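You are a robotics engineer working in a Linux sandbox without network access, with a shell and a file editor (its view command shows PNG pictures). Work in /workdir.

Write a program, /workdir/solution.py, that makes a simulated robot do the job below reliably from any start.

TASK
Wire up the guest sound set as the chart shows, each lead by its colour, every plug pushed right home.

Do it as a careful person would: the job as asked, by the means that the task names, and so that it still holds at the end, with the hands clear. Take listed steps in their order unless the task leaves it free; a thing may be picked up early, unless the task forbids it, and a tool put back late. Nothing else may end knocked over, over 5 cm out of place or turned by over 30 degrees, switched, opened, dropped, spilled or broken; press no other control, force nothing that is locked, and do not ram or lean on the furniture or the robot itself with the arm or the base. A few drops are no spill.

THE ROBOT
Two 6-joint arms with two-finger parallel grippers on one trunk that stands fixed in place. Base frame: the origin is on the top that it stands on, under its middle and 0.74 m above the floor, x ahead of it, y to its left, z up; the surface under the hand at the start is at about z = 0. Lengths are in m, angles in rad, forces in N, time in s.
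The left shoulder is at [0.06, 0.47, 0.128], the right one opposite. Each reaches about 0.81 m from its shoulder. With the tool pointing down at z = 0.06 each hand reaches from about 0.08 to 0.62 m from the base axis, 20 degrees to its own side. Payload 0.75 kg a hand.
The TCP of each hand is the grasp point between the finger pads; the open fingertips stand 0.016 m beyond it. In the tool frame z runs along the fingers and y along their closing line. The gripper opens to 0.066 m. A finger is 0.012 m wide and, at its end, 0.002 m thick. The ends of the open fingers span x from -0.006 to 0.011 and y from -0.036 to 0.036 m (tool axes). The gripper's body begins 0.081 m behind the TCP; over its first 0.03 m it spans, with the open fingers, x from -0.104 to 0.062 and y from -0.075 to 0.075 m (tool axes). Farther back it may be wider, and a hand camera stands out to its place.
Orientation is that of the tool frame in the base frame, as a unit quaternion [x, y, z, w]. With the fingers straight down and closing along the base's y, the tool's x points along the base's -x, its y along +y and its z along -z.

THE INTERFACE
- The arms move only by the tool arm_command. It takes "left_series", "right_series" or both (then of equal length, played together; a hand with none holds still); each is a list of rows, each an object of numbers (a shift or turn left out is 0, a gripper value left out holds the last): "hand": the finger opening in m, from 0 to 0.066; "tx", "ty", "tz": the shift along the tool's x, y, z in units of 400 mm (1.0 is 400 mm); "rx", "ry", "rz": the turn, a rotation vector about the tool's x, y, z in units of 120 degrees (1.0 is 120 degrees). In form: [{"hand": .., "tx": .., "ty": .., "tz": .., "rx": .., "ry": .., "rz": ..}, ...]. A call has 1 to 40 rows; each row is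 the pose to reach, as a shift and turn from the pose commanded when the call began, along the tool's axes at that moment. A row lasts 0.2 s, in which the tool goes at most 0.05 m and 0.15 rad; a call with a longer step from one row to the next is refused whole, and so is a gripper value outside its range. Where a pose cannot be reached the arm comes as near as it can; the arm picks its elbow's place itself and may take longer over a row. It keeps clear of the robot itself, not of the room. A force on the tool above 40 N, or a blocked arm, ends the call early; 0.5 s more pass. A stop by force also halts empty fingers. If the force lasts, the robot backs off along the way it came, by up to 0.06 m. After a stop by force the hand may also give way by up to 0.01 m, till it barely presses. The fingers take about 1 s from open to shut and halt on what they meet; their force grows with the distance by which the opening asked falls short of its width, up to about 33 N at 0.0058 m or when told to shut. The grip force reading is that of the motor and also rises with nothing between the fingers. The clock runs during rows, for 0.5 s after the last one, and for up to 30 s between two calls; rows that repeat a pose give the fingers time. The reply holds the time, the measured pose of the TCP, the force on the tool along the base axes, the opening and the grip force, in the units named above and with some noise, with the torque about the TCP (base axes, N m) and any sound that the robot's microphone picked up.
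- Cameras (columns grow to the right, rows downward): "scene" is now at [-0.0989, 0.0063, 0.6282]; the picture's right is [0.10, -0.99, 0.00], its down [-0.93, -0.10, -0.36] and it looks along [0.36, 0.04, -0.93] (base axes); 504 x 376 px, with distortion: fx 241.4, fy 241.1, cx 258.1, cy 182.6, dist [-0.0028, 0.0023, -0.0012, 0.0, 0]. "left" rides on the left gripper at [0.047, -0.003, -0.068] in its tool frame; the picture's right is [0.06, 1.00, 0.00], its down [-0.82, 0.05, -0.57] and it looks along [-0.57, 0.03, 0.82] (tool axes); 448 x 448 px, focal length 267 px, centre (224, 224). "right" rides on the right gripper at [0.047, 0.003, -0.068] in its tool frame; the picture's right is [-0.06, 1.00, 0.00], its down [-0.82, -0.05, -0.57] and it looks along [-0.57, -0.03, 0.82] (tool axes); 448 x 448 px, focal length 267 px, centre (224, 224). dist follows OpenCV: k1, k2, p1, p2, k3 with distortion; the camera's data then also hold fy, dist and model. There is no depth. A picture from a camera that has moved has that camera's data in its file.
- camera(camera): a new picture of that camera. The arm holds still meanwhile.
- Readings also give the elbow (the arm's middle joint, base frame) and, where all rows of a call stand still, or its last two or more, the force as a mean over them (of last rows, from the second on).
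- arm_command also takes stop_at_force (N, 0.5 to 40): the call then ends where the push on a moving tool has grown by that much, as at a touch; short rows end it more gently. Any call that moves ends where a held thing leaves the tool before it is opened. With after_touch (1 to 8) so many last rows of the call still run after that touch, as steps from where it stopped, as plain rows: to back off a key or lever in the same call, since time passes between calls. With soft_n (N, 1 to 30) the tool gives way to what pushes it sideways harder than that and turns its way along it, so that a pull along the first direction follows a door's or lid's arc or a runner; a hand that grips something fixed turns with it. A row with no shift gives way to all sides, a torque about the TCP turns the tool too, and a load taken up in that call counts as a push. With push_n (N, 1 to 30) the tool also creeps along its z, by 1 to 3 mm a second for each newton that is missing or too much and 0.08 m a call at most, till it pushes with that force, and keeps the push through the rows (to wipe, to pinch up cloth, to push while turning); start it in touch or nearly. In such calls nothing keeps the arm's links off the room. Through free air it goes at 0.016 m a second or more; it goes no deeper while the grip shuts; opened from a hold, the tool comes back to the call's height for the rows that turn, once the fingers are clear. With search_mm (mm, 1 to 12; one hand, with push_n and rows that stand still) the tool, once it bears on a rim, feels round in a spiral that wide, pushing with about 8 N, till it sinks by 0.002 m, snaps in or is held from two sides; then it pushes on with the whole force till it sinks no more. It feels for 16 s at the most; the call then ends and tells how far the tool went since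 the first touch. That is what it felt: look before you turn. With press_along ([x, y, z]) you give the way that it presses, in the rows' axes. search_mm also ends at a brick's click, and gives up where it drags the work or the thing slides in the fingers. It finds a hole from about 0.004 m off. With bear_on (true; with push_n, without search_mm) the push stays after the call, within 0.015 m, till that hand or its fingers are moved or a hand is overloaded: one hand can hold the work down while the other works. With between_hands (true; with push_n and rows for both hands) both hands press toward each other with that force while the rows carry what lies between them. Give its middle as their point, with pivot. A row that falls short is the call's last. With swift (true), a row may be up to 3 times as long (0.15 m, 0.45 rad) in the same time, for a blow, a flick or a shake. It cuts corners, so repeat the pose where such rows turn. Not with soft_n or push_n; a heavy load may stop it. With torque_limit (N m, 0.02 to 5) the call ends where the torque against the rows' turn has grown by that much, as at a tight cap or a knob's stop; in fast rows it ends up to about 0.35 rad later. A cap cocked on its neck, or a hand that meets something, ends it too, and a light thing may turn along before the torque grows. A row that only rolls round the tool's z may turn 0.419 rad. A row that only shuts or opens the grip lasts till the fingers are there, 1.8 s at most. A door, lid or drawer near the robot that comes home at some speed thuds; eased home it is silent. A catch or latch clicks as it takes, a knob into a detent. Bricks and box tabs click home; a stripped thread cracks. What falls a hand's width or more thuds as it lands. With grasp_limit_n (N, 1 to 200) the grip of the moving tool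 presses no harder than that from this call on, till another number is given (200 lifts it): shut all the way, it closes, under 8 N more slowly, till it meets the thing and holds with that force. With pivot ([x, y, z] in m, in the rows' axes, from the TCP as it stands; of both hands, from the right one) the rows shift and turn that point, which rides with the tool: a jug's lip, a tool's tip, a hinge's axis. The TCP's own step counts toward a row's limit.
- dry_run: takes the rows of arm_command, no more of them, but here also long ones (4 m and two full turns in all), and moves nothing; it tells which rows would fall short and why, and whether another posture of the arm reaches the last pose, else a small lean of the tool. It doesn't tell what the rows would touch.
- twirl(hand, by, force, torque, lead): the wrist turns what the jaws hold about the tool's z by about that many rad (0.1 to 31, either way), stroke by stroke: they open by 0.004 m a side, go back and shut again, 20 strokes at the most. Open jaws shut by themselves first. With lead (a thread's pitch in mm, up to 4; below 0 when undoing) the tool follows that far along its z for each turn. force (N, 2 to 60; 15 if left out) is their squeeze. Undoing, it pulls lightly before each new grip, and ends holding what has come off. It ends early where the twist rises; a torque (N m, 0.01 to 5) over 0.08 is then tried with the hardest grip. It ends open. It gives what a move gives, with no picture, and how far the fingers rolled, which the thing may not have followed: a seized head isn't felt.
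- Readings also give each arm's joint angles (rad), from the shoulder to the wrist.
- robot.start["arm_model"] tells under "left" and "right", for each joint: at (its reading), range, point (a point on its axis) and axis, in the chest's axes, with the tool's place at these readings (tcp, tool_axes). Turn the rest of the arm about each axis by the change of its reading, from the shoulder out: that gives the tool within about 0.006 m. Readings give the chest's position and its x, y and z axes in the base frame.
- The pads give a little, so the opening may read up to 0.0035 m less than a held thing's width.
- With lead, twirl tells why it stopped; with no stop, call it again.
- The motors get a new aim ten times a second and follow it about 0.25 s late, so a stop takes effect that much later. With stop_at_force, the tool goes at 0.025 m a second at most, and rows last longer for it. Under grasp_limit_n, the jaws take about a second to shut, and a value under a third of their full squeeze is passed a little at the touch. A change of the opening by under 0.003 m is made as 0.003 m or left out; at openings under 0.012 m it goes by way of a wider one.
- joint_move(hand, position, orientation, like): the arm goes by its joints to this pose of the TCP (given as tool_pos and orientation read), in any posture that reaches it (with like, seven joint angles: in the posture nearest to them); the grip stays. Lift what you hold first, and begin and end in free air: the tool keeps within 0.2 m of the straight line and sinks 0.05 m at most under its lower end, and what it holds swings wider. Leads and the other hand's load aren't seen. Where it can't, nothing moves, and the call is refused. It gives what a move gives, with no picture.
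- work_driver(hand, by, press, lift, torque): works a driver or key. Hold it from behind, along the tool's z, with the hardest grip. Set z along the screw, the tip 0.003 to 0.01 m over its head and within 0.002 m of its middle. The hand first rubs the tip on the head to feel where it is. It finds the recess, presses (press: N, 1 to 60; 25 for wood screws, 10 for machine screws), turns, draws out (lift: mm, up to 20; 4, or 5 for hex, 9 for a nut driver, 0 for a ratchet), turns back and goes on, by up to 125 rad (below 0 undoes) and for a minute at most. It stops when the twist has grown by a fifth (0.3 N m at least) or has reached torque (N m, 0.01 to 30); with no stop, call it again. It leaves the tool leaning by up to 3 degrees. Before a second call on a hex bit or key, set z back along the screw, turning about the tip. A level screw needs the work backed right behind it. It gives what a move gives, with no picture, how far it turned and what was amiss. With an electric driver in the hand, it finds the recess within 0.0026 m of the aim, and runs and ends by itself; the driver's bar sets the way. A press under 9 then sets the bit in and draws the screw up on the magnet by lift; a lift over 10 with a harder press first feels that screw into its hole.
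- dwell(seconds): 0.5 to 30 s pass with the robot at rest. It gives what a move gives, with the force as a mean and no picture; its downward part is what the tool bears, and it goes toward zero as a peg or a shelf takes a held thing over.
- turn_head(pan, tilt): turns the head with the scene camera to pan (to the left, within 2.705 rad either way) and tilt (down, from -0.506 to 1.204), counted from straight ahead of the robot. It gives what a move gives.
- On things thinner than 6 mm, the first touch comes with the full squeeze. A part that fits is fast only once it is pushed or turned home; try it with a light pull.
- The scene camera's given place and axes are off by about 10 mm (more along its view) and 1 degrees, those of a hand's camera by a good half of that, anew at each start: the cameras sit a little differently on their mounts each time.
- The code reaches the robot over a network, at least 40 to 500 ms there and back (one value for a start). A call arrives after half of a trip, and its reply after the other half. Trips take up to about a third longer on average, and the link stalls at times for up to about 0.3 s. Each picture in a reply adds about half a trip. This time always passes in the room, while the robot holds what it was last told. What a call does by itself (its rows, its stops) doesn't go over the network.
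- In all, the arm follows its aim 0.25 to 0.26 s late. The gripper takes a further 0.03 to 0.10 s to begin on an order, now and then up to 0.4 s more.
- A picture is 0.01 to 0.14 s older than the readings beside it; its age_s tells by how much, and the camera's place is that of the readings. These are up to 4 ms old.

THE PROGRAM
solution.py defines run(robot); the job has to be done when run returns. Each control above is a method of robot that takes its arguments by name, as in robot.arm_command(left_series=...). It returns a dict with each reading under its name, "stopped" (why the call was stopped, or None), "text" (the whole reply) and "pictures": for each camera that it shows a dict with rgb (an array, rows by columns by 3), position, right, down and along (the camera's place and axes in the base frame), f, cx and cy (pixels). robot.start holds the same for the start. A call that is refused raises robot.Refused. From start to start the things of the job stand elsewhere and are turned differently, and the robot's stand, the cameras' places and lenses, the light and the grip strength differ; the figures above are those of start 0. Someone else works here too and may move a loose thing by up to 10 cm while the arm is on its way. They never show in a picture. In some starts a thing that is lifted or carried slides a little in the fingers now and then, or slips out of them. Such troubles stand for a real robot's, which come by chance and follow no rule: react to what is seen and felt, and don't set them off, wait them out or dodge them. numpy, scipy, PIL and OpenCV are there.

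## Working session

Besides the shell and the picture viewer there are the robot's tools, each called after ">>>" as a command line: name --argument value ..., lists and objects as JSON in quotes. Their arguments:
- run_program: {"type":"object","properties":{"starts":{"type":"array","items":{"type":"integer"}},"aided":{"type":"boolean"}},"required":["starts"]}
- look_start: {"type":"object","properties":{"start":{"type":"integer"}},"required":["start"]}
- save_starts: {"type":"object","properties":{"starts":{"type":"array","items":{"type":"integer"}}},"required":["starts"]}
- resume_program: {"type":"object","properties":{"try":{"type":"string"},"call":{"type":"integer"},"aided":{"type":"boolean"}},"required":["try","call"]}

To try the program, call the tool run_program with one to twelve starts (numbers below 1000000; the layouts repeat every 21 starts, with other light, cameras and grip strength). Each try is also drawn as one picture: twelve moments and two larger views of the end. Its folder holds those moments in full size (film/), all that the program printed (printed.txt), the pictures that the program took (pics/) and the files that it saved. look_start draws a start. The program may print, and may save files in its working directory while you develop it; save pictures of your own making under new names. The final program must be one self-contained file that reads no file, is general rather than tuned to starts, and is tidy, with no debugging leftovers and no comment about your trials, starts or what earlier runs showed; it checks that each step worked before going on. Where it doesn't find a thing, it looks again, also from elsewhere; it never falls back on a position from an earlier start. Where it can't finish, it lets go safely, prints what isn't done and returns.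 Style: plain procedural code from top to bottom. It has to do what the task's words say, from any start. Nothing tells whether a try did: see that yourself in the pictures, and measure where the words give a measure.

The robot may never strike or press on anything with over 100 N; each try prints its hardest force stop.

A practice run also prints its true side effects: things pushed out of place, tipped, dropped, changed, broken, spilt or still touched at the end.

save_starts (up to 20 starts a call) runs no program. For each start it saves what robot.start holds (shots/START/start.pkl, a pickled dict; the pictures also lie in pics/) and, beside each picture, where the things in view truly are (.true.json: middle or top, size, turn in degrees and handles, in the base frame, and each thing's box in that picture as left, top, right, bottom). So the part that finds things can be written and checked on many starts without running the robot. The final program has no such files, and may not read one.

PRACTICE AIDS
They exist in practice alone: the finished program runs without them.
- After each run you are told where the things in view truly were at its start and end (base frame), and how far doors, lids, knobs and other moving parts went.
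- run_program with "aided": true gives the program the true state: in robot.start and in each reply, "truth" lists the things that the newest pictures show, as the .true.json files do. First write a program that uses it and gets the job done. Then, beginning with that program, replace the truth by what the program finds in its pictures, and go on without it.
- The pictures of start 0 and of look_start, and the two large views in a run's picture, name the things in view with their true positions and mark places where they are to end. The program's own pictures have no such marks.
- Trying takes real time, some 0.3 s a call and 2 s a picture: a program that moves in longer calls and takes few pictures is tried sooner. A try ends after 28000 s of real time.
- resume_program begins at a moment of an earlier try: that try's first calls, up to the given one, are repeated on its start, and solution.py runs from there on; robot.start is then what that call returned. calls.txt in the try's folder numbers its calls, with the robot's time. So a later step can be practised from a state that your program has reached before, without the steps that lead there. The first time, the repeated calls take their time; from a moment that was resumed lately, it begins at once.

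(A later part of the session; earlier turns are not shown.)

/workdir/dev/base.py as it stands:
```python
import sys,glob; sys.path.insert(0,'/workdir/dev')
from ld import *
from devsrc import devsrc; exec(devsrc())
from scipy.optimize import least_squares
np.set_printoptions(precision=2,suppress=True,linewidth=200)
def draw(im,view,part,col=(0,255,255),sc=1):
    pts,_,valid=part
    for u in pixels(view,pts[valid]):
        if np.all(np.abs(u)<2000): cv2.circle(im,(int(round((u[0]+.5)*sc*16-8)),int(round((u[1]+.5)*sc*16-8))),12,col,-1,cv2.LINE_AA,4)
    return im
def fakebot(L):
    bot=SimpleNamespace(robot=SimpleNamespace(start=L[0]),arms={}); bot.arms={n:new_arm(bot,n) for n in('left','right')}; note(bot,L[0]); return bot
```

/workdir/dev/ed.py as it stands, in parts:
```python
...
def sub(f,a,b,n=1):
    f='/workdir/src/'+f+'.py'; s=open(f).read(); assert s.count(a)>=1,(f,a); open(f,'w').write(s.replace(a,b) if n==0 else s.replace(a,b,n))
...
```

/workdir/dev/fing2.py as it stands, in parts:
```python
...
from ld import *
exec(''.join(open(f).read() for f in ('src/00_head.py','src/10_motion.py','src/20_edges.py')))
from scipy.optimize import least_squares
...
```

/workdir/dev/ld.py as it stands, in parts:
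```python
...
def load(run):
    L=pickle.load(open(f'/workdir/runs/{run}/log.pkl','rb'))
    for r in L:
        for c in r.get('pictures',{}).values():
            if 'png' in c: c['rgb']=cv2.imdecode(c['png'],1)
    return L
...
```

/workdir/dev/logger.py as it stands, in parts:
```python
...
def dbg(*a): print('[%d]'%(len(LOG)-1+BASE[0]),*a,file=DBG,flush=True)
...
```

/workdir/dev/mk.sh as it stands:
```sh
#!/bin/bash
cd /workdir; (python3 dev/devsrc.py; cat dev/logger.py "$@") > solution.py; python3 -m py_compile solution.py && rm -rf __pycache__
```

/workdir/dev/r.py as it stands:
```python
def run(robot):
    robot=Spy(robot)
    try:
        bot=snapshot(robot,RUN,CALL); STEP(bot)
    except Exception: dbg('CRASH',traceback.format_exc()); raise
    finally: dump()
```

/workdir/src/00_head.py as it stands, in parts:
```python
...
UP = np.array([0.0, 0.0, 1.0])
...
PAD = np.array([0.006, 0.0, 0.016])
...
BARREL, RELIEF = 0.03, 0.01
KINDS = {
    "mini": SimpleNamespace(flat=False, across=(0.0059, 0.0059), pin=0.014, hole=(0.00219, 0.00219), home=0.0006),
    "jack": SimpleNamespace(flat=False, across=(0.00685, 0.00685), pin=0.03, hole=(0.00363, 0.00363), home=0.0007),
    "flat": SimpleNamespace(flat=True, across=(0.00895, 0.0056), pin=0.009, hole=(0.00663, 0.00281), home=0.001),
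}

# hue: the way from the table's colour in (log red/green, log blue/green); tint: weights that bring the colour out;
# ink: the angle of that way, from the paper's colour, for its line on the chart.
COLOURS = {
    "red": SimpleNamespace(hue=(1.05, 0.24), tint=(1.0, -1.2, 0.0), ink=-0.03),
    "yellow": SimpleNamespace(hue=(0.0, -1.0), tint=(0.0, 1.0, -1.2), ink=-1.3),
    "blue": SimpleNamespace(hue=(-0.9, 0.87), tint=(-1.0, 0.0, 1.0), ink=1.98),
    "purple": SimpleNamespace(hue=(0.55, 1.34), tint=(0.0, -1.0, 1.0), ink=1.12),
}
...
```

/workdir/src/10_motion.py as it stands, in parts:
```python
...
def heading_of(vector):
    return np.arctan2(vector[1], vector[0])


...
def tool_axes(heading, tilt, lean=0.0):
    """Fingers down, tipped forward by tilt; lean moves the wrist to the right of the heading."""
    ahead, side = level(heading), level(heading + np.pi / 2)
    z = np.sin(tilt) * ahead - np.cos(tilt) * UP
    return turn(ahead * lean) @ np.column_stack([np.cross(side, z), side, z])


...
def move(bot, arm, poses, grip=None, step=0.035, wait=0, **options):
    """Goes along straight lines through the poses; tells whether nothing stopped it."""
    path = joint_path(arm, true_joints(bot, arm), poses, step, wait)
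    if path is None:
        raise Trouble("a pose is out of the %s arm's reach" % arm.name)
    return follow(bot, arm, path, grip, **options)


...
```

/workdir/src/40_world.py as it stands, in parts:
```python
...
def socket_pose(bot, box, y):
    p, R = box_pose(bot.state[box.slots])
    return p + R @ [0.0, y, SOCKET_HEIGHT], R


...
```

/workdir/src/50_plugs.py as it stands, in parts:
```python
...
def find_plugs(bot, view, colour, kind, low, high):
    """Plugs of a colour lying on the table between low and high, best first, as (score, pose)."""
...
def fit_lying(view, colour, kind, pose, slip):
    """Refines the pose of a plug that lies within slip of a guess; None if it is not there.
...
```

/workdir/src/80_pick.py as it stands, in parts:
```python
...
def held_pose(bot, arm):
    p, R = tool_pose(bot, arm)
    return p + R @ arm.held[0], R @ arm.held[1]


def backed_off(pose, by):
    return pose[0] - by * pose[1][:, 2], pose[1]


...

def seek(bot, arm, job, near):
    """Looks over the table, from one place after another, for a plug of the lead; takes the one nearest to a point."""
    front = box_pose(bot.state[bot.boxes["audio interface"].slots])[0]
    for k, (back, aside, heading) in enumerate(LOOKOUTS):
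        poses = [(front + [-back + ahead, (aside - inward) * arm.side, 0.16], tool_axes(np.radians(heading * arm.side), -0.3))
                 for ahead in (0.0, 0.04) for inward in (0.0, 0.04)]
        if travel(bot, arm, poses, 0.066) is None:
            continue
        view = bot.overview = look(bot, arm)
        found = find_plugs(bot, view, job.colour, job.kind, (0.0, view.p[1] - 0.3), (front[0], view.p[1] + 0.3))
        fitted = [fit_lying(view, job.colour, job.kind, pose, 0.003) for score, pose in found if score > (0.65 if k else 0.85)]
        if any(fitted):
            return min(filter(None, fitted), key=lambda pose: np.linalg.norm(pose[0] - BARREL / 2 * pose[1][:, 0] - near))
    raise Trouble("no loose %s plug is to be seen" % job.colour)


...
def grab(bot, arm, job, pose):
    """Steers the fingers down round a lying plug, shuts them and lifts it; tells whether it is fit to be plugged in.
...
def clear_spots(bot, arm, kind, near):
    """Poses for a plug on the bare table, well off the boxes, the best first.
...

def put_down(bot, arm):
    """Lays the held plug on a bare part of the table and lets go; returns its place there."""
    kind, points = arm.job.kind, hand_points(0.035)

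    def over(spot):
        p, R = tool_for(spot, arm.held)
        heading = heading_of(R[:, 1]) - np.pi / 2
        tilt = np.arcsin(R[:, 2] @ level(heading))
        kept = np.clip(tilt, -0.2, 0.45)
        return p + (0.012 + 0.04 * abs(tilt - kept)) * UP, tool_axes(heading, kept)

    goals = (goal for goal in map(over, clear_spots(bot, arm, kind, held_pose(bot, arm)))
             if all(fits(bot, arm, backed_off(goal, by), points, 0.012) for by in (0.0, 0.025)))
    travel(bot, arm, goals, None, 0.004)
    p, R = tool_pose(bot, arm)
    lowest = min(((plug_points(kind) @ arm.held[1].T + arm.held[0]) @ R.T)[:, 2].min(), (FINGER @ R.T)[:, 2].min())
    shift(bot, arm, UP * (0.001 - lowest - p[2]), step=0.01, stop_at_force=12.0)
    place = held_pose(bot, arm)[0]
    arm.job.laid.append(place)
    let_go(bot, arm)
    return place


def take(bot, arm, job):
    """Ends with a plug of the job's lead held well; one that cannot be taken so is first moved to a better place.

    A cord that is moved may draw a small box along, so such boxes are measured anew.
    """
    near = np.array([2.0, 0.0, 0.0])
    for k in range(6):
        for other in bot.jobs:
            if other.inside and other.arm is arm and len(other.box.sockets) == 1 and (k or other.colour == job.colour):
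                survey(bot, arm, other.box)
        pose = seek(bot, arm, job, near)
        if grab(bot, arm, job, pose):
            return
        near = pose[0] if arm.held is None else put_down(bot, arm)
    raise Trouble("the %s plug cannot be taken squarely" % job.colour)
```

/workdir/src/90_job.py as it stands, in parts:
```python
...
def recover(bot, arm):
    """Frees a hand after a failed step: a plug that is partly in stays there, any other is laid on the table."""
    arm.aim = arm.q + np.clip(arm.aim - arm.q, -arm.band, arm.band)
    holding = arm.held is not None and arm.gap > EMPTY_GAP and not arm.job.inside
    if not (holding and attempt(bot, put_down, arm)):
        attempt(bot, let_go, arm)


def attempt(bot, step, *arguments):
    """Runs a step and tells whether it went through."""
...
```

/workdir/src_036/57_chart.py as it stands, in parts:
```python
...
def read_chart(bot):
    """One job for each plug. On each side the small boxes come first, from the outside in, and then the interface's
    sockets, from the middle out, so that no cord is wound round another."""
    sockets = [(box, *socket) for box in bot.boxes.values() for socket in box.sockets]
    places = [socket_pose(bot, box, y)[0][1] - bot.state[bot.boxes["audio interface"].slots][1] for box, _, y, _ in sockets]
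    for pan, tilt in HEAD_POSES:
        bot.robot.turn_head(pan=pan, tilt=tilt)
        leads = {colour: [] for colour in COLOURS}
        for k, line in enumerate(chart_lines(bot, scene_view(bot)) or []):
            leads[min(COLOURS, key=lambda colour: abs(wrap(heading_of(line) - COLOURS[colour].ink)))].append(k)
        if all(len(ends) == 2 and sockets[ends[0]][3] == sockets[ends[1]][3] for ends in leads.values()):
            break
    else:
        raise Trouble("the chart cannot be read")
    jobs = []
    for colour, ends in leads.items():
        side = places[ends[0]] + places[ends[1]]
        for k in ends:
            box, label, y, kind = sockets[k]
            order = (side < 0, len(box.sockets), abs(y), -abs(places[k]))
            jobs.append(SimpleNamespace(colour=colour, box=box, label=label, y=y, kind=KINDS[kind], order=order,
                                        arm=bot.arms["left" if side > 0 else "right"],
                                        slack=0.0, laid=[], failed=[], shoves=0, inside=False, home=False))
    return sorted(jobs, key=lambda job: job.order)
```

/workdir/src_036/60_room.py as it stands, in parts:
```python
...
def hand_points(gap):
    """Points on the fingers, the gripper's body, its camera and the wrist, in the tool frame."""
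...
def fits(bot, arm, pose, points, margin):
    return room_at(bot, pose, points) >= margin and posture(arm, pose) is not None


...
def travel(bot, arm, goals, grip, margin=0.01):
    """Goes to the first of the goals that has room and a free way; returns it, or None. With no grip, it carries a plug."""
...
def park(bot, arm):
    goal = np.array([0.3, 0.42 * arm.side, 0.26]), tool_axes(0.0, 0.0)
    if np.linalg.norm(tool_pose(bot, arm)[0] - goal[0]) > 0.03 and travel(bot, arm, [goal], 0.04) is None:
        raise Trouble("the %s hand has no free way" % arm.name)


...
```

```bash
cd /workdir && cat dev/logger.py | head -120; ls runs/038_start7009 | head; grep -n -E "CONNECT|SEEK|PUT|TROUBLE|GRAB|INSPECT" runs/038_start7009/dbg.txt | head -70
```

```text
import pickle, time, traceback, functools, copy
BOT=[]; BASE=[0]
np.set_printoptions(precision=1, suppress=True, linewidth=200)
LOG=[]; DBG=open('dbg.txt','w')
def dbg(*a): print('[%d]'%(len(LOG)-1+BASE[0]),*a,file=DBG,flush=True)
class Spy:
    def __init__(s,robot):
        s._r=robot; s.Refused=robot.Refused; s.truth=robot.start.get('truth'); s.n=0
        s.start={k:v for k,v in robot.start.items() if k!='truth'}; LOG.append(dict(robot.start,call='start'))
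    def __getattr__(s,name):
        if name.startswith('__'): raise AttributeError(name)
        def f(**kw):
            snap(); s.n+=1
            try: r=getattr(s._r,name)(**kw)
            except s.Refused as e: dbg('REFUSED',name,str(e)[:200]); raise
            LOG.append(dict(r,call=name,args=kw,n=s.n+BASE[0]))
            if 'truth' in r: s.truth=r['truth']
            if r.get('stopped'): dbg('STOP',r['stopped'][:110])
            if r.get('heard'): dbg('HEARD',r['heard'])
            for l in r.get('text','').split('\n'):
                if 'lean' in l or 'short' in l: dbg('TEXT',l[:160])
            return r
        return f
def snap():
    if not BOT: return
    b=BOT[0]; o=b.overview
    if o is not None and not hasattr(o,'small'): o.small=dict(png=cv2.imencode('.png',o.rgb.astype('u1'))[1],hid=cv2.imencode('.png',o.hidden.astype('u1'))[1],**{k:getattr(o,k) for k in('f','centre','p','R','wood')})
    memo={id(b.robot):None}
    if o is not None: memo[id(o)]=o.small
    LOG[-1]['bot']=copy.deepcopy(b,memo)
def dump():
    snap()
    for r in LOG:
        for c in r.get('pictures',{}).values(): c['png']=cv2.imencode('.png',c['rgb'])[1]; del c['rgb']
    pickle.dump(LOG,open('log.pkl','wb'))
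def keep(view,tag):
    r=[r for r in LOG if r.get('pictures')][-1]; r['tag']=(r.get('tag','')+' '+tag).strip(); r['view']={k:v for k,v in vars(view).items() if k in('report','plug_report','p','R','wood')}
def hook(name,after=None,before=None):
    if name not in globals(): return
    f=globals()[name]
    def g(*a,**k):
        if before: before(*a,**k)
        try: r=f(*a,**k)
        except Trouble as e:
            if not hasattr(e,'told'): dbg('TROUBLE in',name,e); e.told=1
            raise
        if after: after(r,*a,**k)
        return r
    globals()[name]=g
def _box(r,bot,arm,view,box,*a,**k):
    keep(view,box.name[:6]+('' if r else ' FAIL')); view.box_ok=r
    if arm.held is None or not r: dbg('see_box',box.name,r,view.report[:3],'%.1f'%view.report[3],bot.state[box.slots]*[1000,1000,57.3])
hook('see_box',_box)
hook('fit_plug',lambda r,view,colour,*a,**k:keep(view,'%s %d/%d'%(colour,*view.plug_report[:2])))
hook('seat',before=lambda bot,arm,box:dbg('SEAT',box.name))
hook('press',lambda r,bot,arm,along,force,*a,**k:dbg(' press',force,arm.p*1000,arm.force))
hook('travel',lambda r,*a,**k: r is None and dbg('NO ROUTE')); hook('survey')
def _tr(bot,name):
    return [(np.array(t['centre'])*1000,t.get('yaw'),t.get('tilt')) for t in (bot.robot.truth or []) if t['name']==name]
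def _held(arm):
    c=arm.held[1].T@(PAD-arm.held[0]); return 'st %.1f dep %.1f tilt %.1f yaw %.1f roll %.1f gap %.1f'%(c[0]*1e3,-c[2]*1e3,np.degrees(np.arcsin(arm.held[1][2,0])),np.degrees(arm.held[1][1,0]),np.degrees(arm.held[1][1,2]),arm.gap*1e3)
def _pose(p): return 'None' if p is None else '%s h%.0f p%.0f'%(p[0]*1000,np.degrees(heading_of(p[1][:,0])),np.degrees(p[1][2,0]))
hook('find_plugs',lambda r,*a,**k:dbg(' find',[('%.2f'%s,_pose(p)) for s,p in r]))
hook('seek',lambda r,bot,arm,job,*a:dbg('SEEK',job.colour,job.box.name,_pose(r)))
hook('fit_lying',lambda r,view,*a:dbg('  lying',_pose(r),view.plug_report[:2]))
hook('plan_grasp',lambda r,bot,arm,kind,pose,cords,*a:dbg('  grasp %s st %.0f gap %.0f tilt %.0f lean %.0f floor %.1f turn %.0f cords %d'%('firm' if r.firm else 'MOVE',r.station*1e3,r.gap*1e3,np.degrees(r.tilt),np.degrees(r.lean),r.floor*1e3,r.turn,len(cords))))
hook('settle',lambda r,bot,arm,pose,*a:dbg('  settled',(tool_pose(bot,arm)[0]-pose[0])*1000,arm.force))
hook('close_on',lambda r,bot,arm,*a:dbg('  closed',_held(arm)))
hook('grab',lambda r,bot,arm,*a:dbg('  HELD',_held(arm) if arm.held else 'PINCH let go',r))
hook('put_down',lambda r,*a:dbg('PUT DOWN',r*1e3))
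def _watch(r,bot,arm,job):
    v=[x for x in LOG if x.get('view')][-1]['view']
    dbg('  watch tip',tip_of(bot,arm,job)*1000,np.degrees(turn_of(socket_pose(bot,job.box,job.y)[1].T@held_pose(bot,arm)[1])),_held(arm),v['plug_report'][:2],v['report'][:3],'F',arm.force)
hook('watch',_watch)
hook('press',lambda r,bot,arm,*a,**k: arm.held is not None and dbg('     tip',tip_of(bot,arm,arm.job)*1000,np.degrees(turn_of(socket_pose(bot,arm.job.box,arm.job.y)[1].T@held_pose(bot,arm)[1]))))
def _insp(r,bot,arm,job):
    s=socket_pose(bot,job.box,job.y)[0]*1000; T=[t for t in _tr(bot,job.colour+' plug') if np.linalg.norm(t[0]-s)<50]
    dbg('INSPECT',job.colour,job.box.name,job.inside,'out %.1f'%(job.out*1e3),[x for x in LOG if x.get('view')][-1]['view']['plug_report'][:2],T,_tr(bot,job.box.name))
hook('inspect',_insp)
hook('shove',before=lambda *a:dbg('SHOVE')); hook('recover',before=lambda bot,arm:dbg('RECOVER',bot.trouble)); hook('connect',before=lambda bot,job:dbg('CONNECT',job.colour,job.box.name))
hook('read_chart',lambda r,*a:dbg('CHART',[(j.colour,j.box.name[:5],j.label,j.arm.name[0]) for j in r])); hook('chart_lines',lambda r,*a:dbg(' lines',r and [(int(np.degrees(heading_of(a))),round(float(np.hypot(*a)),2)) for a in r]))
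def _state(bot,arm,job):
    p,R=held_pose(bot,arm); s,S=socket_pose(bot,job.box,job.y); pad=S.T@(p-.018*R[:,0]-s)
    return 'tip %s pad %s rot %s F %s'%(tip_of(bot,arm,job)*1e3,pad[1:]*1e3,np.degrees(turn_of(S.T@R)),arm.force)
import sys
def _drv(r,bot,arm,*a,**k):
    f=sys._getframe(2)
    if f.f_code.co_name=='relax': dbg('    back',arm.force,(arm.aim-arm.q)*1e3)
    if f.f_code.co_name=='thrust': dbg('    push %.0f'%f.f_locals['force'],_state(bot,arm,arm.job) if arm.job else (tool_pose(bot,arm)[0]*1e3,arm.force))
hook('drive',_drv)
hook('relax',lambda r,bot,arm,way:dbg('  relaxed',arm.force,(arm.aim-arm.q)*1e3,tool_pose(bot,arm)[0]*1e3))
hook('steer'); hook('push_in',lambda r,*a:dbg('  THRUST',r))
hook('new_bot',lambda r,*a:BOT.append(r))
def snapshot(robot,run,call):
    import os
    f='/workdir/runs/%s/bot%d.pkl'%(run,call)
    if os.path.exists(f): bot=pickle.load(open(f,'rb'))
    else:
        bot=[r for r in pickle.load(open('/workdir/runs/%s/log.pkl'%run,'rb')) if r.get('n')==call][0]['bot']; o=bot.overview
        if o is not None:
            rgb=cv2.imdecode(o['png'],1).astype('f4'); bot.overview=SimpleNamespace(rgb=rgb,smooth=cv2.GaussianBlur(rgb,(0,0),.7),hidden=cv2.imdecode(o['hid'],0).astype('f4'),**{k:o[k] for k in('f','centre','p','R','wood')})
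    for j in bot.jobs: j.kind=[k for k in KINDS.values() if k.pin==j.kind.pin][0]; j.__dict__.setdefault('failed',[]); j.__dict__.setdefault('shoves',0)
    bot.robot=robot; note(bot,robot.start); BOT.append(bot); BASE[0]=call; return bot

calls.txt
dbg.txt
film
film.png
log.pkl
pics
printed.txt
solution.py
74:[92] CONNECT yellow jingle player
76:[94] INSPECT yellow jingle player False out 3.3 (3, 66) [] []
80:[96] SEEK yellow jingle player [165.   87.2   1.8] h-81 p-3
108:[128] INSPECT yellow jingle player True out -0.5 (64, 64) [] []
109:[128] CONNECT red mic preamp
111:[130] INSPECT red mic preamp False out 15.0 (0, 66) [] []
115:[132] SEEK red mic preamp [256.1  71.4   3.5] h-86 p-2
151:[173] INSPECT red mic preamp True out -0.5 (64, 64) [] []
152:[173] CONNECT red audio interface
154:[175] INSPECT red audio interface False out 13.2 (4, 66) [] []
158:[179] SEEK red audio interface [214.5 116.5   3.7] h-72 p-2
206:[229] INSPECT red audio interface True out -0.5 (64, 64) [] []
207:[229] CONNECT yellow audio interface
209:[231] INSPECT yellow audio interface False out 3.3 (3, 66) [] []
217:[238] SEEK yellow audio interface [122.2 113.3  -0. ] h-65 p-3
245:[270] INSPECT yellow audio interface True out -0.4 (64, 64) [] []
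246:[270] CONNECT purple field recorder
248:[273] INSPECT purple field recorder False out 4.5 (0, 62) [] []
252:[275] SEEK purple field recorder [ 277.1 -157.6    3.5] h90 p1
280:[310] INSPECT purple field recorder True out 0.4 (48, 48) [] []
281:[310] CONNECT blue headphone amp
283:[312] INSPECT blue headphone amp False out 15.0 (0, 66) [] []
287:[314] SEEK blue headphone amp [208.9 -43.    4.5] h96 p1
321:[355] INSPECT blue headphone amp True out -0.5 (63, 63) [] []
322:[355] CONNECT blue audio interface
324:[357] INSPECT blue audio interface False out 15.0 (0, 66) [] []
328:[361] SEEK blue audio interface [170.2 -74.3   3.2] h92 p-1
360:[397] INSPECT blue audio interface True out -0.5 (64, 64) [] []
361:[397] CONNECT purple audio interface
363:[399] INSPECT purple audio interface False out 4.5 (0, 62) [] []
367:[403] SEEK purple audio interface [ 251.4 -183.8    8.3] h15 p6
375:[414] PUT DOWN [ 223.2 -153.1    7.7]
380:[420] SEEK purple audio interface [ 229.7 -153.9    4.3] h-3 p2
388:[432] PUT DOWN [ 163.7 -123.4    6.7]
393:[438] SEEK purple audio interface [ 169.9 -124.3   -3. ] h-8 p-2
401:[450] PUT DOWN [225.1 -65.7   5.9]
406:[456] SEEK purple audio interface [201.1 -88.4   6.7] h10 p0
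414:[467] PUT DOWN [202.4  21.7   9.3]
421:[482] SEEK purple audio interface [181.7 -16.9   8.5] h3 p2
429:[494] PUT DOWN [150.9 -47.2   6.7]
434:[501] SEEK purple audio interface [159.5 -42.3   4.6] h42 p-0
442:[514] PUT DOWN [ 174.  -216.3    7.4]
443:[514] TROUBLE in connect the purple plug cannot be taken squarely
445:[516] CONNECT purple audio interface
447:[518] INSPECT purple audio interface False out 4.5 (0, 62) [] []
460:[534] TROUBLE in seek no loose purple plug is to be seen
462:[536] CONNECT purple audio interface
464:[538] INSPECT purple audio interface False out 4.5 (0, 62) [] []
470:[545] SEEK purple audio interface [ 173.8 -155.4    6.1] h88 p1
473:[548] TROUBLE in grab no loose purple plug lies where one was seen
475:[550] CONNECT yellow jingle player
477:[553] INSPECT yellow jingle player True out -0.4 (60, 64) [] []
478:[553] CONNECT red mic preamp
480:[555] INSPECT red mic preamp True out -0.2 (64, 64) [] []
481:[555] CONNECT red audio interface
483:[557] INSPECT red audio interface True out -0.2 (64, 64) [] []
484:[557] CONNECT yellow audio interface
486:[559] INSPECT yellow audio interface True out -0.1 (64, 64) [] []
487:[559] CONNECT purple field recorder
489:[562] INSPECT purple field recorder True out 0.1 (62, 62) [] []
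490:[562] CONNECT blue headphone amp
492:[564] INSPECT blue headphone amp True out -0.0 (64, 64) [] []
527:[604] INSPECT blue headphone amp True out -0.1 (63, 63) [] []
528:[604] CONNECT blue audio interface
530:[606] INSPECT blue audio interface True out -0.1 (64, 64) [] []
531:[606] CONNECT purple audio interface
533:[608] INSPECT purple audio interface False out 4.5 (0, 62) [] []
541:[617] SEEK purple audio interface [ 180.2 -169.4    4.1] h66 p0
544:[619] TROUBLE in grab no loose purple plug lies where one was seen
546:[621] CONNECT purple audio interface
```

```bash
cd /workdir && cat dev/show.py; ls shots/16 shots/16/pics; cat dev/full.py; cat dev/devsrc.py
```

```text
# usage: show.py run cols scale [crop x0 y0 x1 y1 (upright)] -- indices/tags
exec(open('/workdir/dev/base.py').read())
run,cols,sc=sys.argv[1],int(sys.argv[2]),float(sys.argv[3]); rest=sys.argv[4:]; crop=None
if rest and rest[0]=='crop': crop=list(map(int,rest[1:5])); rest=rest[5:]
L=[r for r in load(run) if r.get('pictures') and r['call']=='camera']
if not rest: print([(r['n'],r.get('tag','')) for r in L]); sys.exit()
want=[]
for a in rest:
    if '-' in a and a.replace('-','').isdigit(): lo,hi=map(int,a.split('-')); want+=[r for r in L if lo<=r['n']<=hi]
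    elif a.isdigit(): want+=[r for r in L if r['n']==int(a)]
    else: want+=[r for r in L if r.get('tag','').startswith(a)]
ims=[]
for r in want:
    (cam,c),=r['pictures'].items(); v=make_view(c); im=cv2.resize(np.clip(255*(bgr(c)/255)**.8,0,255).astype('u1'),None,fx=sc,fy=sc,interpolation=cv2.INTER_CUBIC if sc>1 else cv2.INTER_AREA)
    V=r.get('view',{})
    if 'report' in V:
        for p,col in zip(V['report'][4],[(0,255,255),(0,0,255),(0,255,0)]): draw(im,v,p,col,sc)
    if 'plug_report' in V: draw(im,v,V['plug_report'][4][0],(255,255,0),sc)
    if cam!='scene':
        im=up(im)
        if crop: im=im[int(crop[1]*sc):int(crop[3]*sc),int(crop[0]*sc):int(crop[2]*sc)].copy()
    ims.append(label(im,'%d %s'%(r['n'],r.get('tag',''))))
sheet(ims,cols)
shots/16:
pics
start.pkl

shots/16/pics:
000_left.json
000_left.png
000_left.true.json
000_right.json
000_right.png
000_right.true.json
000_scene.json
000_scene.png
000_scene.true.json
_run=run
def run(robot):
    robot=Spy(robot)
    try: _run(robot); robot.camera(camera='scene')
    except Exception: dbg('CRASH',traceback.format_exc()); raise
    finally: dump()
import glob
def devsrc():
    s=''.join(open(f).read() for f in sorted(glob.glob('/workdir/src/[0-9]*.py')))
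    for a,b in (("    by_sockets = ","    view.report = (body, rings, holes, float(np.linalg.norm(whiten @ (x - mean))), outline(x))\n"),
                ("    return moved(x), hits / max","    view.plug_report = (hits, count, x, np.sqrt(np.diag(_)), outline(x))\n")):
        assert s.count(a)==1; s=s.replace(a,b+a)
    return s
if __name__=='__main__': print(devsrc())
```

```bash
cd /workdir && python3 dev/show.py 038_start7009 3 1.15 275 314 361 403 420 438
```

```text
(no output)
```

View /workdir/view/m.png

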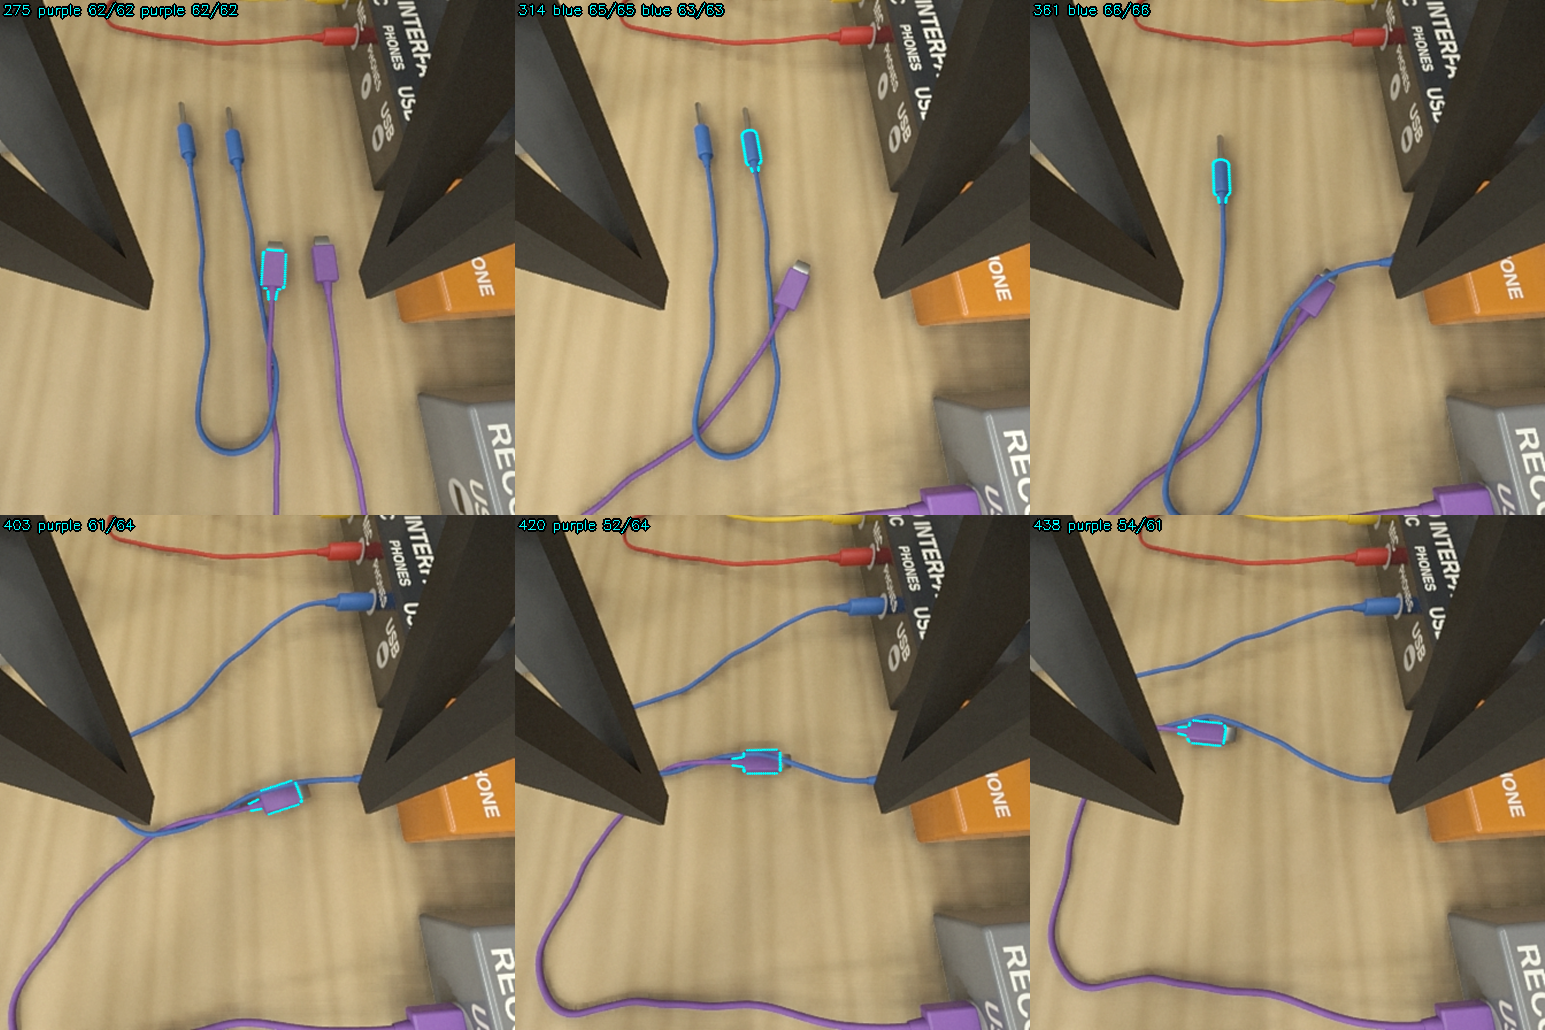

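```bash
cd /workdir && cat dev/base.py && cat > /tmp/corr.py <<'EOF'
exec(open('/workdir/dev/base.py').read())
import re,glob,os,sys
from multiprocessing import Pool
def one(d):
    run=os.path.basename(d); L=load(run); txt=open(d+'/dbg.txt').read().split('\n'); out=[]
    seen=set()
    for l in txt:
        m=re.match(r'\[(\d+)\] SEEK (\w+) (\w+ \w+)',l)
        if not m or (m[2],m[3]) in seen: continue
        seen.add((m[2],m[3])); n=int(m[1])
        bot=[r for r in L if r.get('n')==n][0]['bot']; o=bot.overview
        rgb=cv2.imdecode(o['png'],1).astype('f4'); view=SimpleNamespace(rgb=rgb,smooth=cv2.GaussianBlur(rgb,(0,0),.7),hidden=cv2.imdecode(o['hid'],0).astype('f4'),**{k:o[k] for k in('f','centre','p','R','wood')})
        job=[j for j in bot.jobs if j.colour==m[2] and j.box.name==m[3]][0]
        p,R=socket_pose(bot,job.box,job.y)
        for col in COLOURS:
            oth=[j for j in bot.jobs if j.colour==col and not j.inside]
            if col==job.colour or not oth: continue
            for s,pose in find_plugs(bot,view,col,oth[0].kind,p[:2]-[0.16,0.03],p[:2]+[0,0.03]):
                c=(pose[0]-BARREL/2*pose[1][:,0]-p)*1000
                if s>0.7 and c[0]>-165 and abs(c[1])<50: out.append('%s>%s:%s %.2f (%d,%d)'%(job.colour[0],job.box.name[:3],col[0],s,-c[0],c[1]*job.arm.side))
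    puts=[l for l in txt if 'PUT DOWN' in l]
    return int(run.split('start')[1])%21,run,len(puts),out
if __name__=='__main__':
    ds=sorted(glob.glob('runs/03[3468]_start*'))
    for r in sorted(Pool(6).map(one,ds)): print(*r)
EOF
python3 /tmp/corr.py
```

```text
import sys,glob; sys.path.insert(0,'/workdir/dev')
from ld import *
from devsrc import devsrc; exec(devsrc())
from scipy.optimize import least_squares
np.set_printoptions(precision=2,suppress=True,linewidth=200)
def draw(im,view,part,col=(0,255,255),sc=1):
    pts,_,valid=part
    for u in pixels(view,pts[valid]):
        if np.all(np.abs(u)<2000): cv2.circle(im,(int(round((u[0]+.5)*sc*16-8)),int(round((u[1]+.5)*sc*16-8))),12,col,-1,cv2.LINE_AA,4)
    return im
def fakebot(L):
    bot=SimpleNamespace(robot=SimpleNamespace(start=L[0]),arms={}); bot.arms={n:new_arm(bot,n) for n in('left','right')}; note(bot,L[0]); return bot
0 033_start504 1 []
0 036_start5019 0 []
1 033_start1009 4 []
1 034_start2437 2 []
1 036_start5041 0 []
1 038_start7162 1 []
2 034_start1514 1 []
2 036_start5084 1 []
3 034_start2019 0 []
3 036_start5127 0 []
4 033_start403 2 []
4 036_start5149 1 []
5 033_start908 1 ['r>mic:y 1.25 (141,-14)']
5 036_start5192 1 ['r>mic:y 1.27 (139,-12)', 'r>mic:y 0.70 (141,18)']
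6 034_start1413 2 ['r>aud:y 1.20 (136,0)']
6 036_start5235 3 ['r>aud:y 1.24 (135,-7)', 'r>aud:y 0.74 (136,24)']
7 034_start1918 0 []
7 036_start5278 0 []
7 038_start7231 1 []
8 033_start302 0 []
8 038_start7274 0 []
9 033_start807 0 []
9 036_start5343 0 []
10 034_start1312 0 []
10 038_start7318 0 []
11 034_start1817 1 []
11 038_start7382 1 []
12 033_start201 0 []
12 034_start2322 0 []
12 036_start5451 0 []
13 033_start706 0 []
13 038_start7426 0 []
14 033_start1211 6 []
14 034_start2219 3 []
14 036_start5537 3 []
14 038_start7112 2 []
15 034_start1716 0 []
15 038_start7491 1 []
16 033_start100 3 ['b>hea:p 0.97 (88,14)']
16 034_start2221 2 ['b>hea:p 1.01 (88,15)']
16 036_start5602 10 ['b>hea:p 1.02 (90,12)']
16 038_start7009 6 ['b>hea:p 1.11 (87,9)']
16 038_start7072 6 ['b>hea:p 0.96 (90,14)']
17 033_start605 0 []
17 038_start7535 0 []
18 033_start1110 0 []
18 038_start7599 0 []
19 034_start1615 1 ['r>mic:y 0.72 (159,9)']
```

```bash
cd /workdir && python3 dev/show.py 038_start7009 4 0.9 501 505-512 520-526 545-548; sed -n 434,474p runs/038_start7009/dbg.txt | cut -c1-150
```

```text
[501] SEEK purple audio interface [159.5 -42.3   4.6] h42 p-0
[501]   grasp firm st -19 gap 32 tilt 15 lean 0 floor 0.3 turn 0 cords 0
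[503]   lying [157.6 -45.6   8.5] h45 p-4 (55, 62)
[503]   grasp MOVE st -54 gap 20 tilt 15 lean 0 floor 0.3 turn 0 cords 969
[505]   lying [156.8 -45.6   9.4] h45 p-3 (30, 34)
[508]   settled [0.4 2.5 2.7] [ 0.9  0.2 -2.9]
[509]   closed st -50.7 dep 1.1 tilt 18.8 yaw 0.0 roll 0.0 gap 3.0
[510]   HELD st -50.7 dep 1.1 tilt 18.8 yaw 0.0 roll 0.0 gap 3.1 False
[514] PUT DOWN [ 174.  -216.3    7.4]
[514] TROUBLE in connect the purple plug cannot be taken squarely
[514] RECOVER the purple plug cannot be taken squarely
[516] CONNECT purple audio interface
[518] see_box audio interface True ((53, 64), (36, 36), (16, 16)) 1.0 [324.8   8.    0.3]
[518] INSPECT purple audio interface False out 4.5 (0, 62) [] []
[520] see_box field recorder True ((56, 58), (3, 3), (0, 0)) 0.8 [ 326.3 -330.4    0.7]
[522]  find [('0.90', '[ 175.  -151.1    5.6] h83 p0'), ('0.55', '[ 170.  -211.     5.6] h-90 p0')]
[522]   lying None (24, 62)
[525]  find [('1.08', '[ 178.  -154.7    5.6] h83 p0'), ('0.56', '[ 161.3 -213.5    5.6] h-112 p0')]
[525]   lying None (38, 64)
[527]  find []
[530]  find [('0.92', '[ 172.  -159.     5.6] h83 p0')]
[530]   lying None (34, 61)
[534]  find [('0.74', '[ 173.5 -157.9    5.6] h83 p0')]
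[534]   lying None (26, 61)
[534] NO ROUTE
[534] NO ROUTE
[534] TROUBLE in seek no loose purple plug is to be seen
[534] RECOVER no loose purple plug is to be seen
[536] CONNECT purple audio interface
[538] see_box audio interface True ((52, 64), (39, 39), (16, 16)) 0.6 [324.9   8.1   0.3]
[538] INSPECT purple audio interface False out 4.5 (0, 62) [] []
[540] see_box field recorder True ((56, 58), (3, 3), (0, 0)) 0.6 [ 326.3 -330.4    0.7]
[542]  find [('0.92', '[ 173.5 -152.3    5.6] h83 p0'), ('0.55', '[ 156.8 -211.     5.6] h-112 p0')]
[542]   lying None (23, 62)
[545]  find [('1.07', '[ 176.5 -156.2    5.6] h83 p0'), ('0.56', '[ 159.8 -214.9    5.6] h-112 p0')]
[545]   lying [ 173.8 -155.4    6.1] h88 p1 (42, 64)
[545] SEEK purple audio interface [ 173.8 -155.4    6.1] h88 p1
[545]   grasp firm st -19 gap 32 tilt 15 lean 0 floor 0.3 turn 0 cords 0
[548]   lying None (29, 62)
[548] TROUBLE in grab no loose purple plug lies where one was seen
[548] RECOVER no loose purple plug lies where one was seen
```

View /workdir/view/m.png

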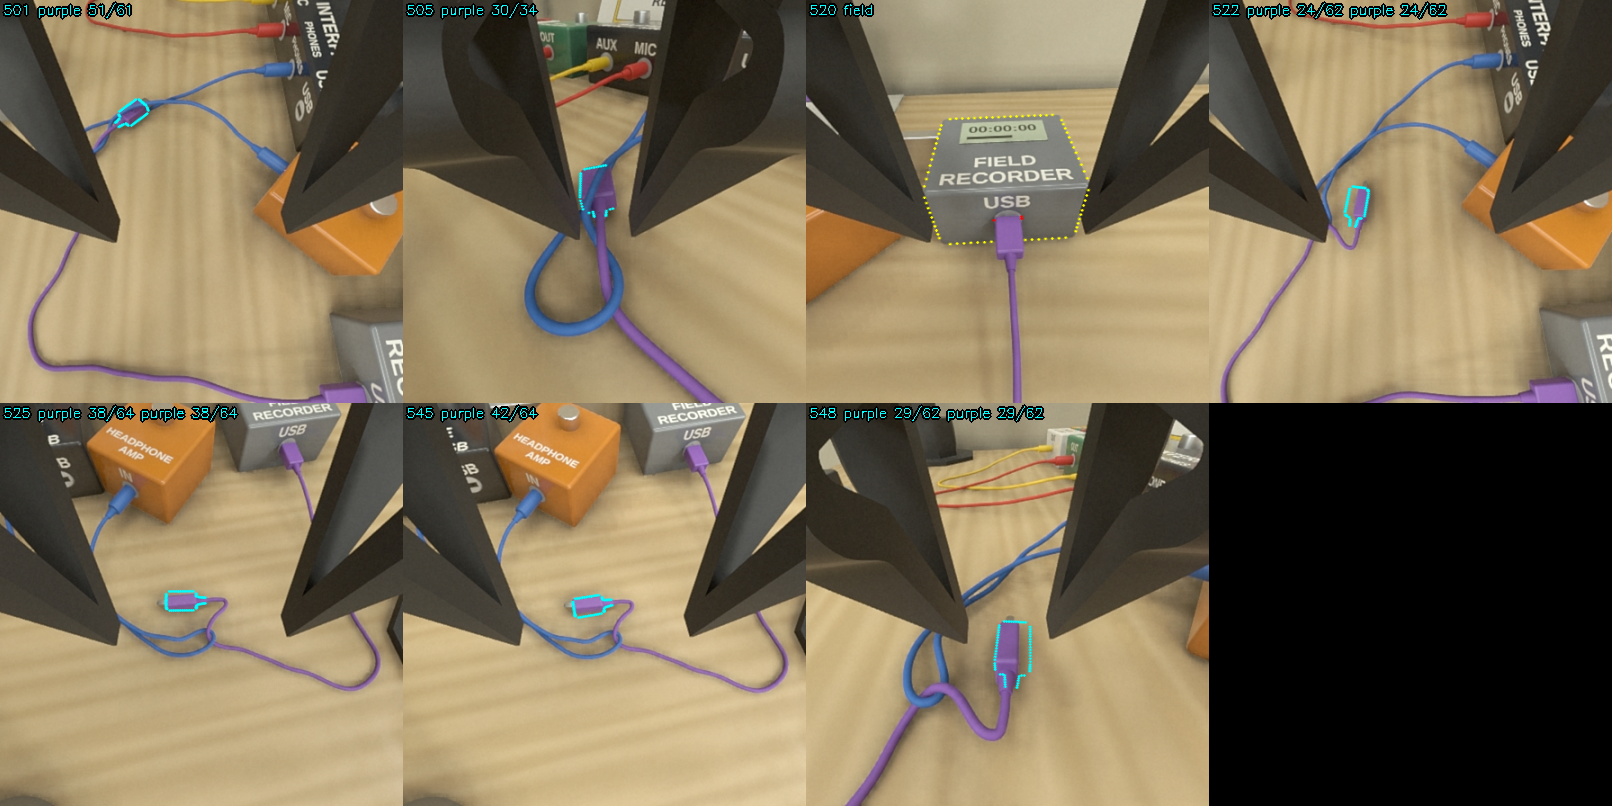

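```bash
cd /workdir && cp -r src src_038 && cat dev/ed.py && cat > /tmp/e1.py <<'EOF'
exec(open('/workdir/dev/ed.py').read())
sub('00_head.py','''home=0.001),
}
''','''home=0.001),
}
ON_EDGE = SimpleNamespace(flat=True, across=KINDS["flat"].across[::-1])
''')
sub('80_pick.py','''def seek(bot, arm, job, near):''','''def topple(bot, arm, pose):
    """Pushes over, with one of the open fingers, a flat plug that stands on its edge."""
    R, gap = tool_axes(heading_of(pose[1][:, 0]), 0.15), 0.035
    p = middle_of(pose) * [1, 1, 0] + 0.012 * UP - R @ PAD
    for way in (gap * R[:, 1], -gap * R[:, 1]):
        poses = [(p + way, R), (p + way + 0.03 * UP, R)]
        if all(fits(bot, arm, goal, hand_points(gap), 0.004) for goal in poses) and travel(bot, arm, [(p, R)], gap, 0.004):
            move(bot, arm, poses, step=0.015)
            return


def seek(bot, arm, job, near):''')
sub('80_pick.py','''        fitted = [fit_lying(view, job.colour, job.kind, pose, 0.003) for score, pose in found if score > (0.65 if k else 0.85)]
        if any(fitted):
            return min(filter(None, fitted), key=lambda pose: np.linalg.norm(pose[0] - BARREL / 2 * pose[1][:, 0] - near))
''','''        likely = [pose for score, pose in found if score > (0.65 if k else 0.85)]
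        fitted = [fit_lying(view, job.colour, job.kind, pose, 0.003) for pose in likely]
        if any(fitted):
            return min(filter(None, fitted), key=lambda pose: np.linalg.norm(middle_of(pose) - near))
        standing = job.kind.flat and likely and fit_lying(view, job.colour, ON_EDGE, likely[0], 0.003)
        if standing:
            topple(bot, arm, standing)
''')
sub('80_pick.py','''def backed_off(pose, by):''','''def middle_of(pose):
    return pose[0] - BARREL / 2 * pose[1][:, 0]


def backed_off(pose, by):''')
sub('80_pick.py','''def put_down(bot, arm):
    """Lays the held plug on a bare part of the table and lets go; returns its place there."""''','''def put_down(bot, arm, near=None):
    """Lays the held plug on a bare part of the table, near a pose or its own, and lets go; returns its place there."""''')
sub('80_pick.py','clear_spots(bot, arm, kind, held_pose(bot, arm)))','clear_spots(bot, arm, kind, near or held_pose(bot, arm)))')
sub('80_pick.py','''def take(bot, arm, job):''','''def clear_way(bot, arm, job):
    """Moves outward a loose plug of another lead that lies before the socket, where this lead's cord would come down on it.

    It is tried once for each socket. Tells whether there was such a plug.
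    """
    p, R = socket_pose(bot, job.box, job.y)
    others = [other for other in bot.jobs if other.arm is arm and other.colour != job.colour and not other.inside]
    if job.cleared or not others:
        return False
    job.cleared, other = True, others[0]
    for score, pose in find_plugs(bot, bot.overview, other.colour, other.kind, p[:2] - [0.15, 0.03], p[:2] + [0.0, 0.03]):
        if score > 0.85 and np.all(np.abs(middle_of(pose) - p) < [0.15, 0.035, 0.05]):
            grab(bot, arm, other, pose)
            if arm.held is not None:
                put_down(bot, arm, (p + [-0.17, 0.09 * arm.side, -p[2]], pose[1]))
            return True
    return False


def take(bot, arm, job):''')
sub('80_pick.py','''        pose = seek(bot, arm, job, near)
''','''        pose = seek(bot, arm, job, near)
        if clear_way(bot, arm, job):
            continue
''')
sub('57_chart.py','shoves=0, inside','shoves=0, cleared=False, inside')
EOF
python3 /tmp/e1.py && python3 dev/lint.py
sed -i "s/j.__dict__.setdefault('shoves',0)/j.__dict__.setdefault('shoves',0); j.__dict__.setdefault('cleared',False)/" dev/logger.py
sed -i "s/^hook('new_bot'/hook('topple',before=lambda bot,arm,pose:dbg('TOPPLE',_pose(pose))); hook('clear_way',lambda r,*a:r and dbg('CLEARED'))\nhook('new_bot'/" dev/logger.py
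cat > /tmp/r1.py <<'EOF'
RUN,CALL='038_start7009',310
def go(bot,job):
    for _ in range(3):
        if not attempt(bot, connect, job): recover(bot, job.arm)
        elif job.home: break
def STEP(bot):
    for j in bot.jobs[5:]: go(bot,j)
    park(bot,bot.arms['right']); bot.robot.camera(camera='scene')
EOF
dev/mk.sh dev/r.py /tmp/r1.py
```

```text
import re
def sub(f,a,b,n=1):
    f='/workdir/src/'+f+'.py'; s=open(f).read(); assert s.count(a)>=1,(f,a); open(f,'w').write(s.replace(a,b) if n==0 else s.replace(a,b,n))
def cut(f,name,new):
    f='/workdir/src/'+f+'.py'; s=open(f).read(); m=re.search(r'^def %s\(.*?(?=^\n\ndef |^\n\n# ---|\Z)'%name,s,re.S|re.M); assert m,(f,name)
    tail=s[m.end():]; new=new.strip('\n')
    open(f,'w').write(s[:m.start()]+(new+'\n'+(tail if tail.strip() else '\n\n') if new else tail.lstrip('\n')))Traceback (most recent call last):
  File "/tmp/e1.py", line 2, in <module>
    sub('00_head.py','''home=0.001),
    ~~~^^^^^^^^^^^^^^^^^^^^^^^^^^^^^
    }
    ^
    ...<2 lines>...
    ON_EDGE = SimpleNamespace(flat=True, across=KINDS["flat"].across[::-1])
    ^^^^^^^^^^^^^^^^^^^^^^^^^^^^^^^^^^^^^^^^^^^^^^^^^^^^^^^^^^^^^^^^^^^^^^^
    ''')
    ^^^^
  File "<string>", line 3, in sub
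FileNotFoundError: [Errno 2] No such file or directory: '/workdir/src/00_head.py.py'
```

```bash
cd /workdir && sed -i -E "s/sub\('([0-9a-z_]+)\.py'/sub('\1'/" /tmp/e1.py && python3 /tmp/e1.py && python3 dev/lint.py; dev/mk.sh dev/r.py /tmp/r1.py; grep -c TOPPLE solution.py
```

```text
unused top ['run']
clear_way unused {'R'}
attrs never read {None}
lines 1586 longest 128 over130 0
1
```

>>> resume_program --try "038_start7009" --call 310

```text
start 7009: the program ran to its end; ended at 846 s after 201 calls; force stops 0; side effects: none; picture: runs/039_start7009/film.png
truly, at the start (base frame, m): yellow lead middle [0.124, 0.243, 0.003]; yellow plug middle [0.127, 0.099, 0.006], turned -170.0 degrees; yellow plug middle [0.168, 0.106, 0.006], turned -170.0 degrees; red lead middle [0.228, 0.233, 0.003]; red plug middle [0.214, 0.082, 0.007], turned -177.0 degrees; red plug middle [0.256, 0.084, 0.007], turned -177.0 degrees; blue lead middle [0.2, -0.196, 0.004]; blue plug middle [0.167, -0.042, 0.007], turned 7.0 degrees; blue plug middle [0.21, -0.051, 0.007], turned 5.0 degrees; purple lead middle [0.253, -0.315, 0.003]; purple plug middle [0.237, -0.177, 0.006], turned -8.0 degrees; purple plug middle [0.278, -0.175, 0.006], turned 0.0 degrees; mic preamp middle [0.38, 0.205, 0.037], turned -90.0 degrees; headphone amp middle [0.37, -0.18, 0.037], turned -86.0 degrees; audio interface middle [0.343, 0.01, 0.039], turned -86.0 degrees; jingle player middle [0.359, 0.339, 0.032], turned -83.0 degrees
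truly, at the end (base frame, m): yellow lead middle [0.191, 0.218, 0.012]; yellow plug middle [0.318, 0.095, 0.03], turned -90.0 degrees; yellow plug middle [0.318, 0.341, 0.03], turned -90.0 degrees; red lead middle [0.181, 0.123, 0.013]; red plug middle [0.326, 0.04, 0.03], turned -90.0 degrees; red plug middle [0.325, 0.205, 0.03], turned -90.0 degrees; blue lead middle [0.181, -0.1, 0.013]; blue plug middle [0.326, -0.021, 0.03], turned -90.0 degrees; blue plug middle [0.325, -0.18, 0.03], turned -90.0 degrees; purple lead middle [0.192, -0.203, 0.013]; purple plug middle [0.315, -0.076, 0.03], turned -90.0 degrees; purple plug middle [0.315, -0.329, 0.03], turned -90.0 degrees; field recorder middle [0.381, -0.329, 0.031], turned -90.0 degrees; jingle player middle [0.381, 0.341, 0.032], turned -90.0 degrees; mic preamp middle [0.38, 0.205, 0.037], turned -90.0 degrees; headphone amp middle [0.38, -0.18, 0.037], turned -90.0 degrees
```

```bash
cd /workdir && grep -E "CONNECT|SEEK|PUT|TROUBLE|grasp|HELD|CLEARED|INSPECT" runs/039_start7009/dbg.txt | cut -c1-120; python3 dev/show.py 039_start7009 3 1.0 $(grep SEEK runs/039_start7009/dbg.txt | sed -E 's/^\[([0-9]+)\].*/\1/' | head -6)
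```

```text
[310] CONNECT blue headphone amp
[312] INSPECT blue headphone amp False out 15.0 (0, 66) [] []
[314] SEEK blue headphone amp [207.8 -44.3   4.6] h96 p0
[314]   grasp firm st -19 gap 32 tilt 15 lean 0 floor 0.3 turn 0 cords 0
[316]   grasp firm st -15 gap 24 tilt 15 lean 0 floor 0.3 turn 0 cords 301
[324]   HELD st -13.7 dep 4.2 tilt 15.3 yaw 0.1 roll -0.1 gap 16.8 True
[328] PUT DOWN [ 134.7 -254.     7.9]
[328] CLEARED
[332] SEEK blue headphone amp [ 199.3 -101.3    4. ] h70 p0
[332]   grasp firm st -19 gap 28 tilt 15 lean 0 floor 0.3 turn 0 cords 0
[334]   grasp firm st -19 gap 28 tilt 15 lean 0 floor 0.3 turn 0 cords 0
[342]   HELD st -20.3 dep 5.1 tilt 11.8 yaw 0.2 roll 0.0 gap 12.4 True
[373] INSPECT blue headphone amp True out -0.4 (64, 64) [] []
[373] CONNECT blue audio interface
[375] INSPECT blue audio interface False out 15.0 (0, 66) [] []
[379] SEEK blue audio interface [158.6 -85.    3.2] h66 p-1
[379]   grasp firm st -19 gap 28 tilt 15 lean 0 floor 0.3 turn 0 cords 0
[381]   grasp firm st -19 gap 28 tilt 15 lean 0 floor 0.3 turn 0 cords 0
[388]   HELD st -17.0 dep 3.8 tilt 13.9 yaw 0.0 roll -0.0 gap 12.6 True
[418] INSPECT blue audio interface True out -0.3 (63, 63) [] []
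[418] CONNECT purple audio interface
[420] INSPECT purple audio interface False out 4.5 (0, 62) [] []
[427] SEEK purple audio interface [  99.4 -135.3    7. ] h86 p0
[427]   grasp firm st -19 gap 32 tilt 15 lean 0 floor 0.3 turn 0 cords 0
[430]   grasp firm st -15 gap 24 tilt 15 lean 0 floor 0.3 turn 0 cords 838
[437]   HELD st -15.7 dep 3.9 tilt 15.5 yaw 0.0 roll 0.4 gap 16.8 True
[509] INSPECT purple audio interface True out -0.0 (62, 62) [] []
```

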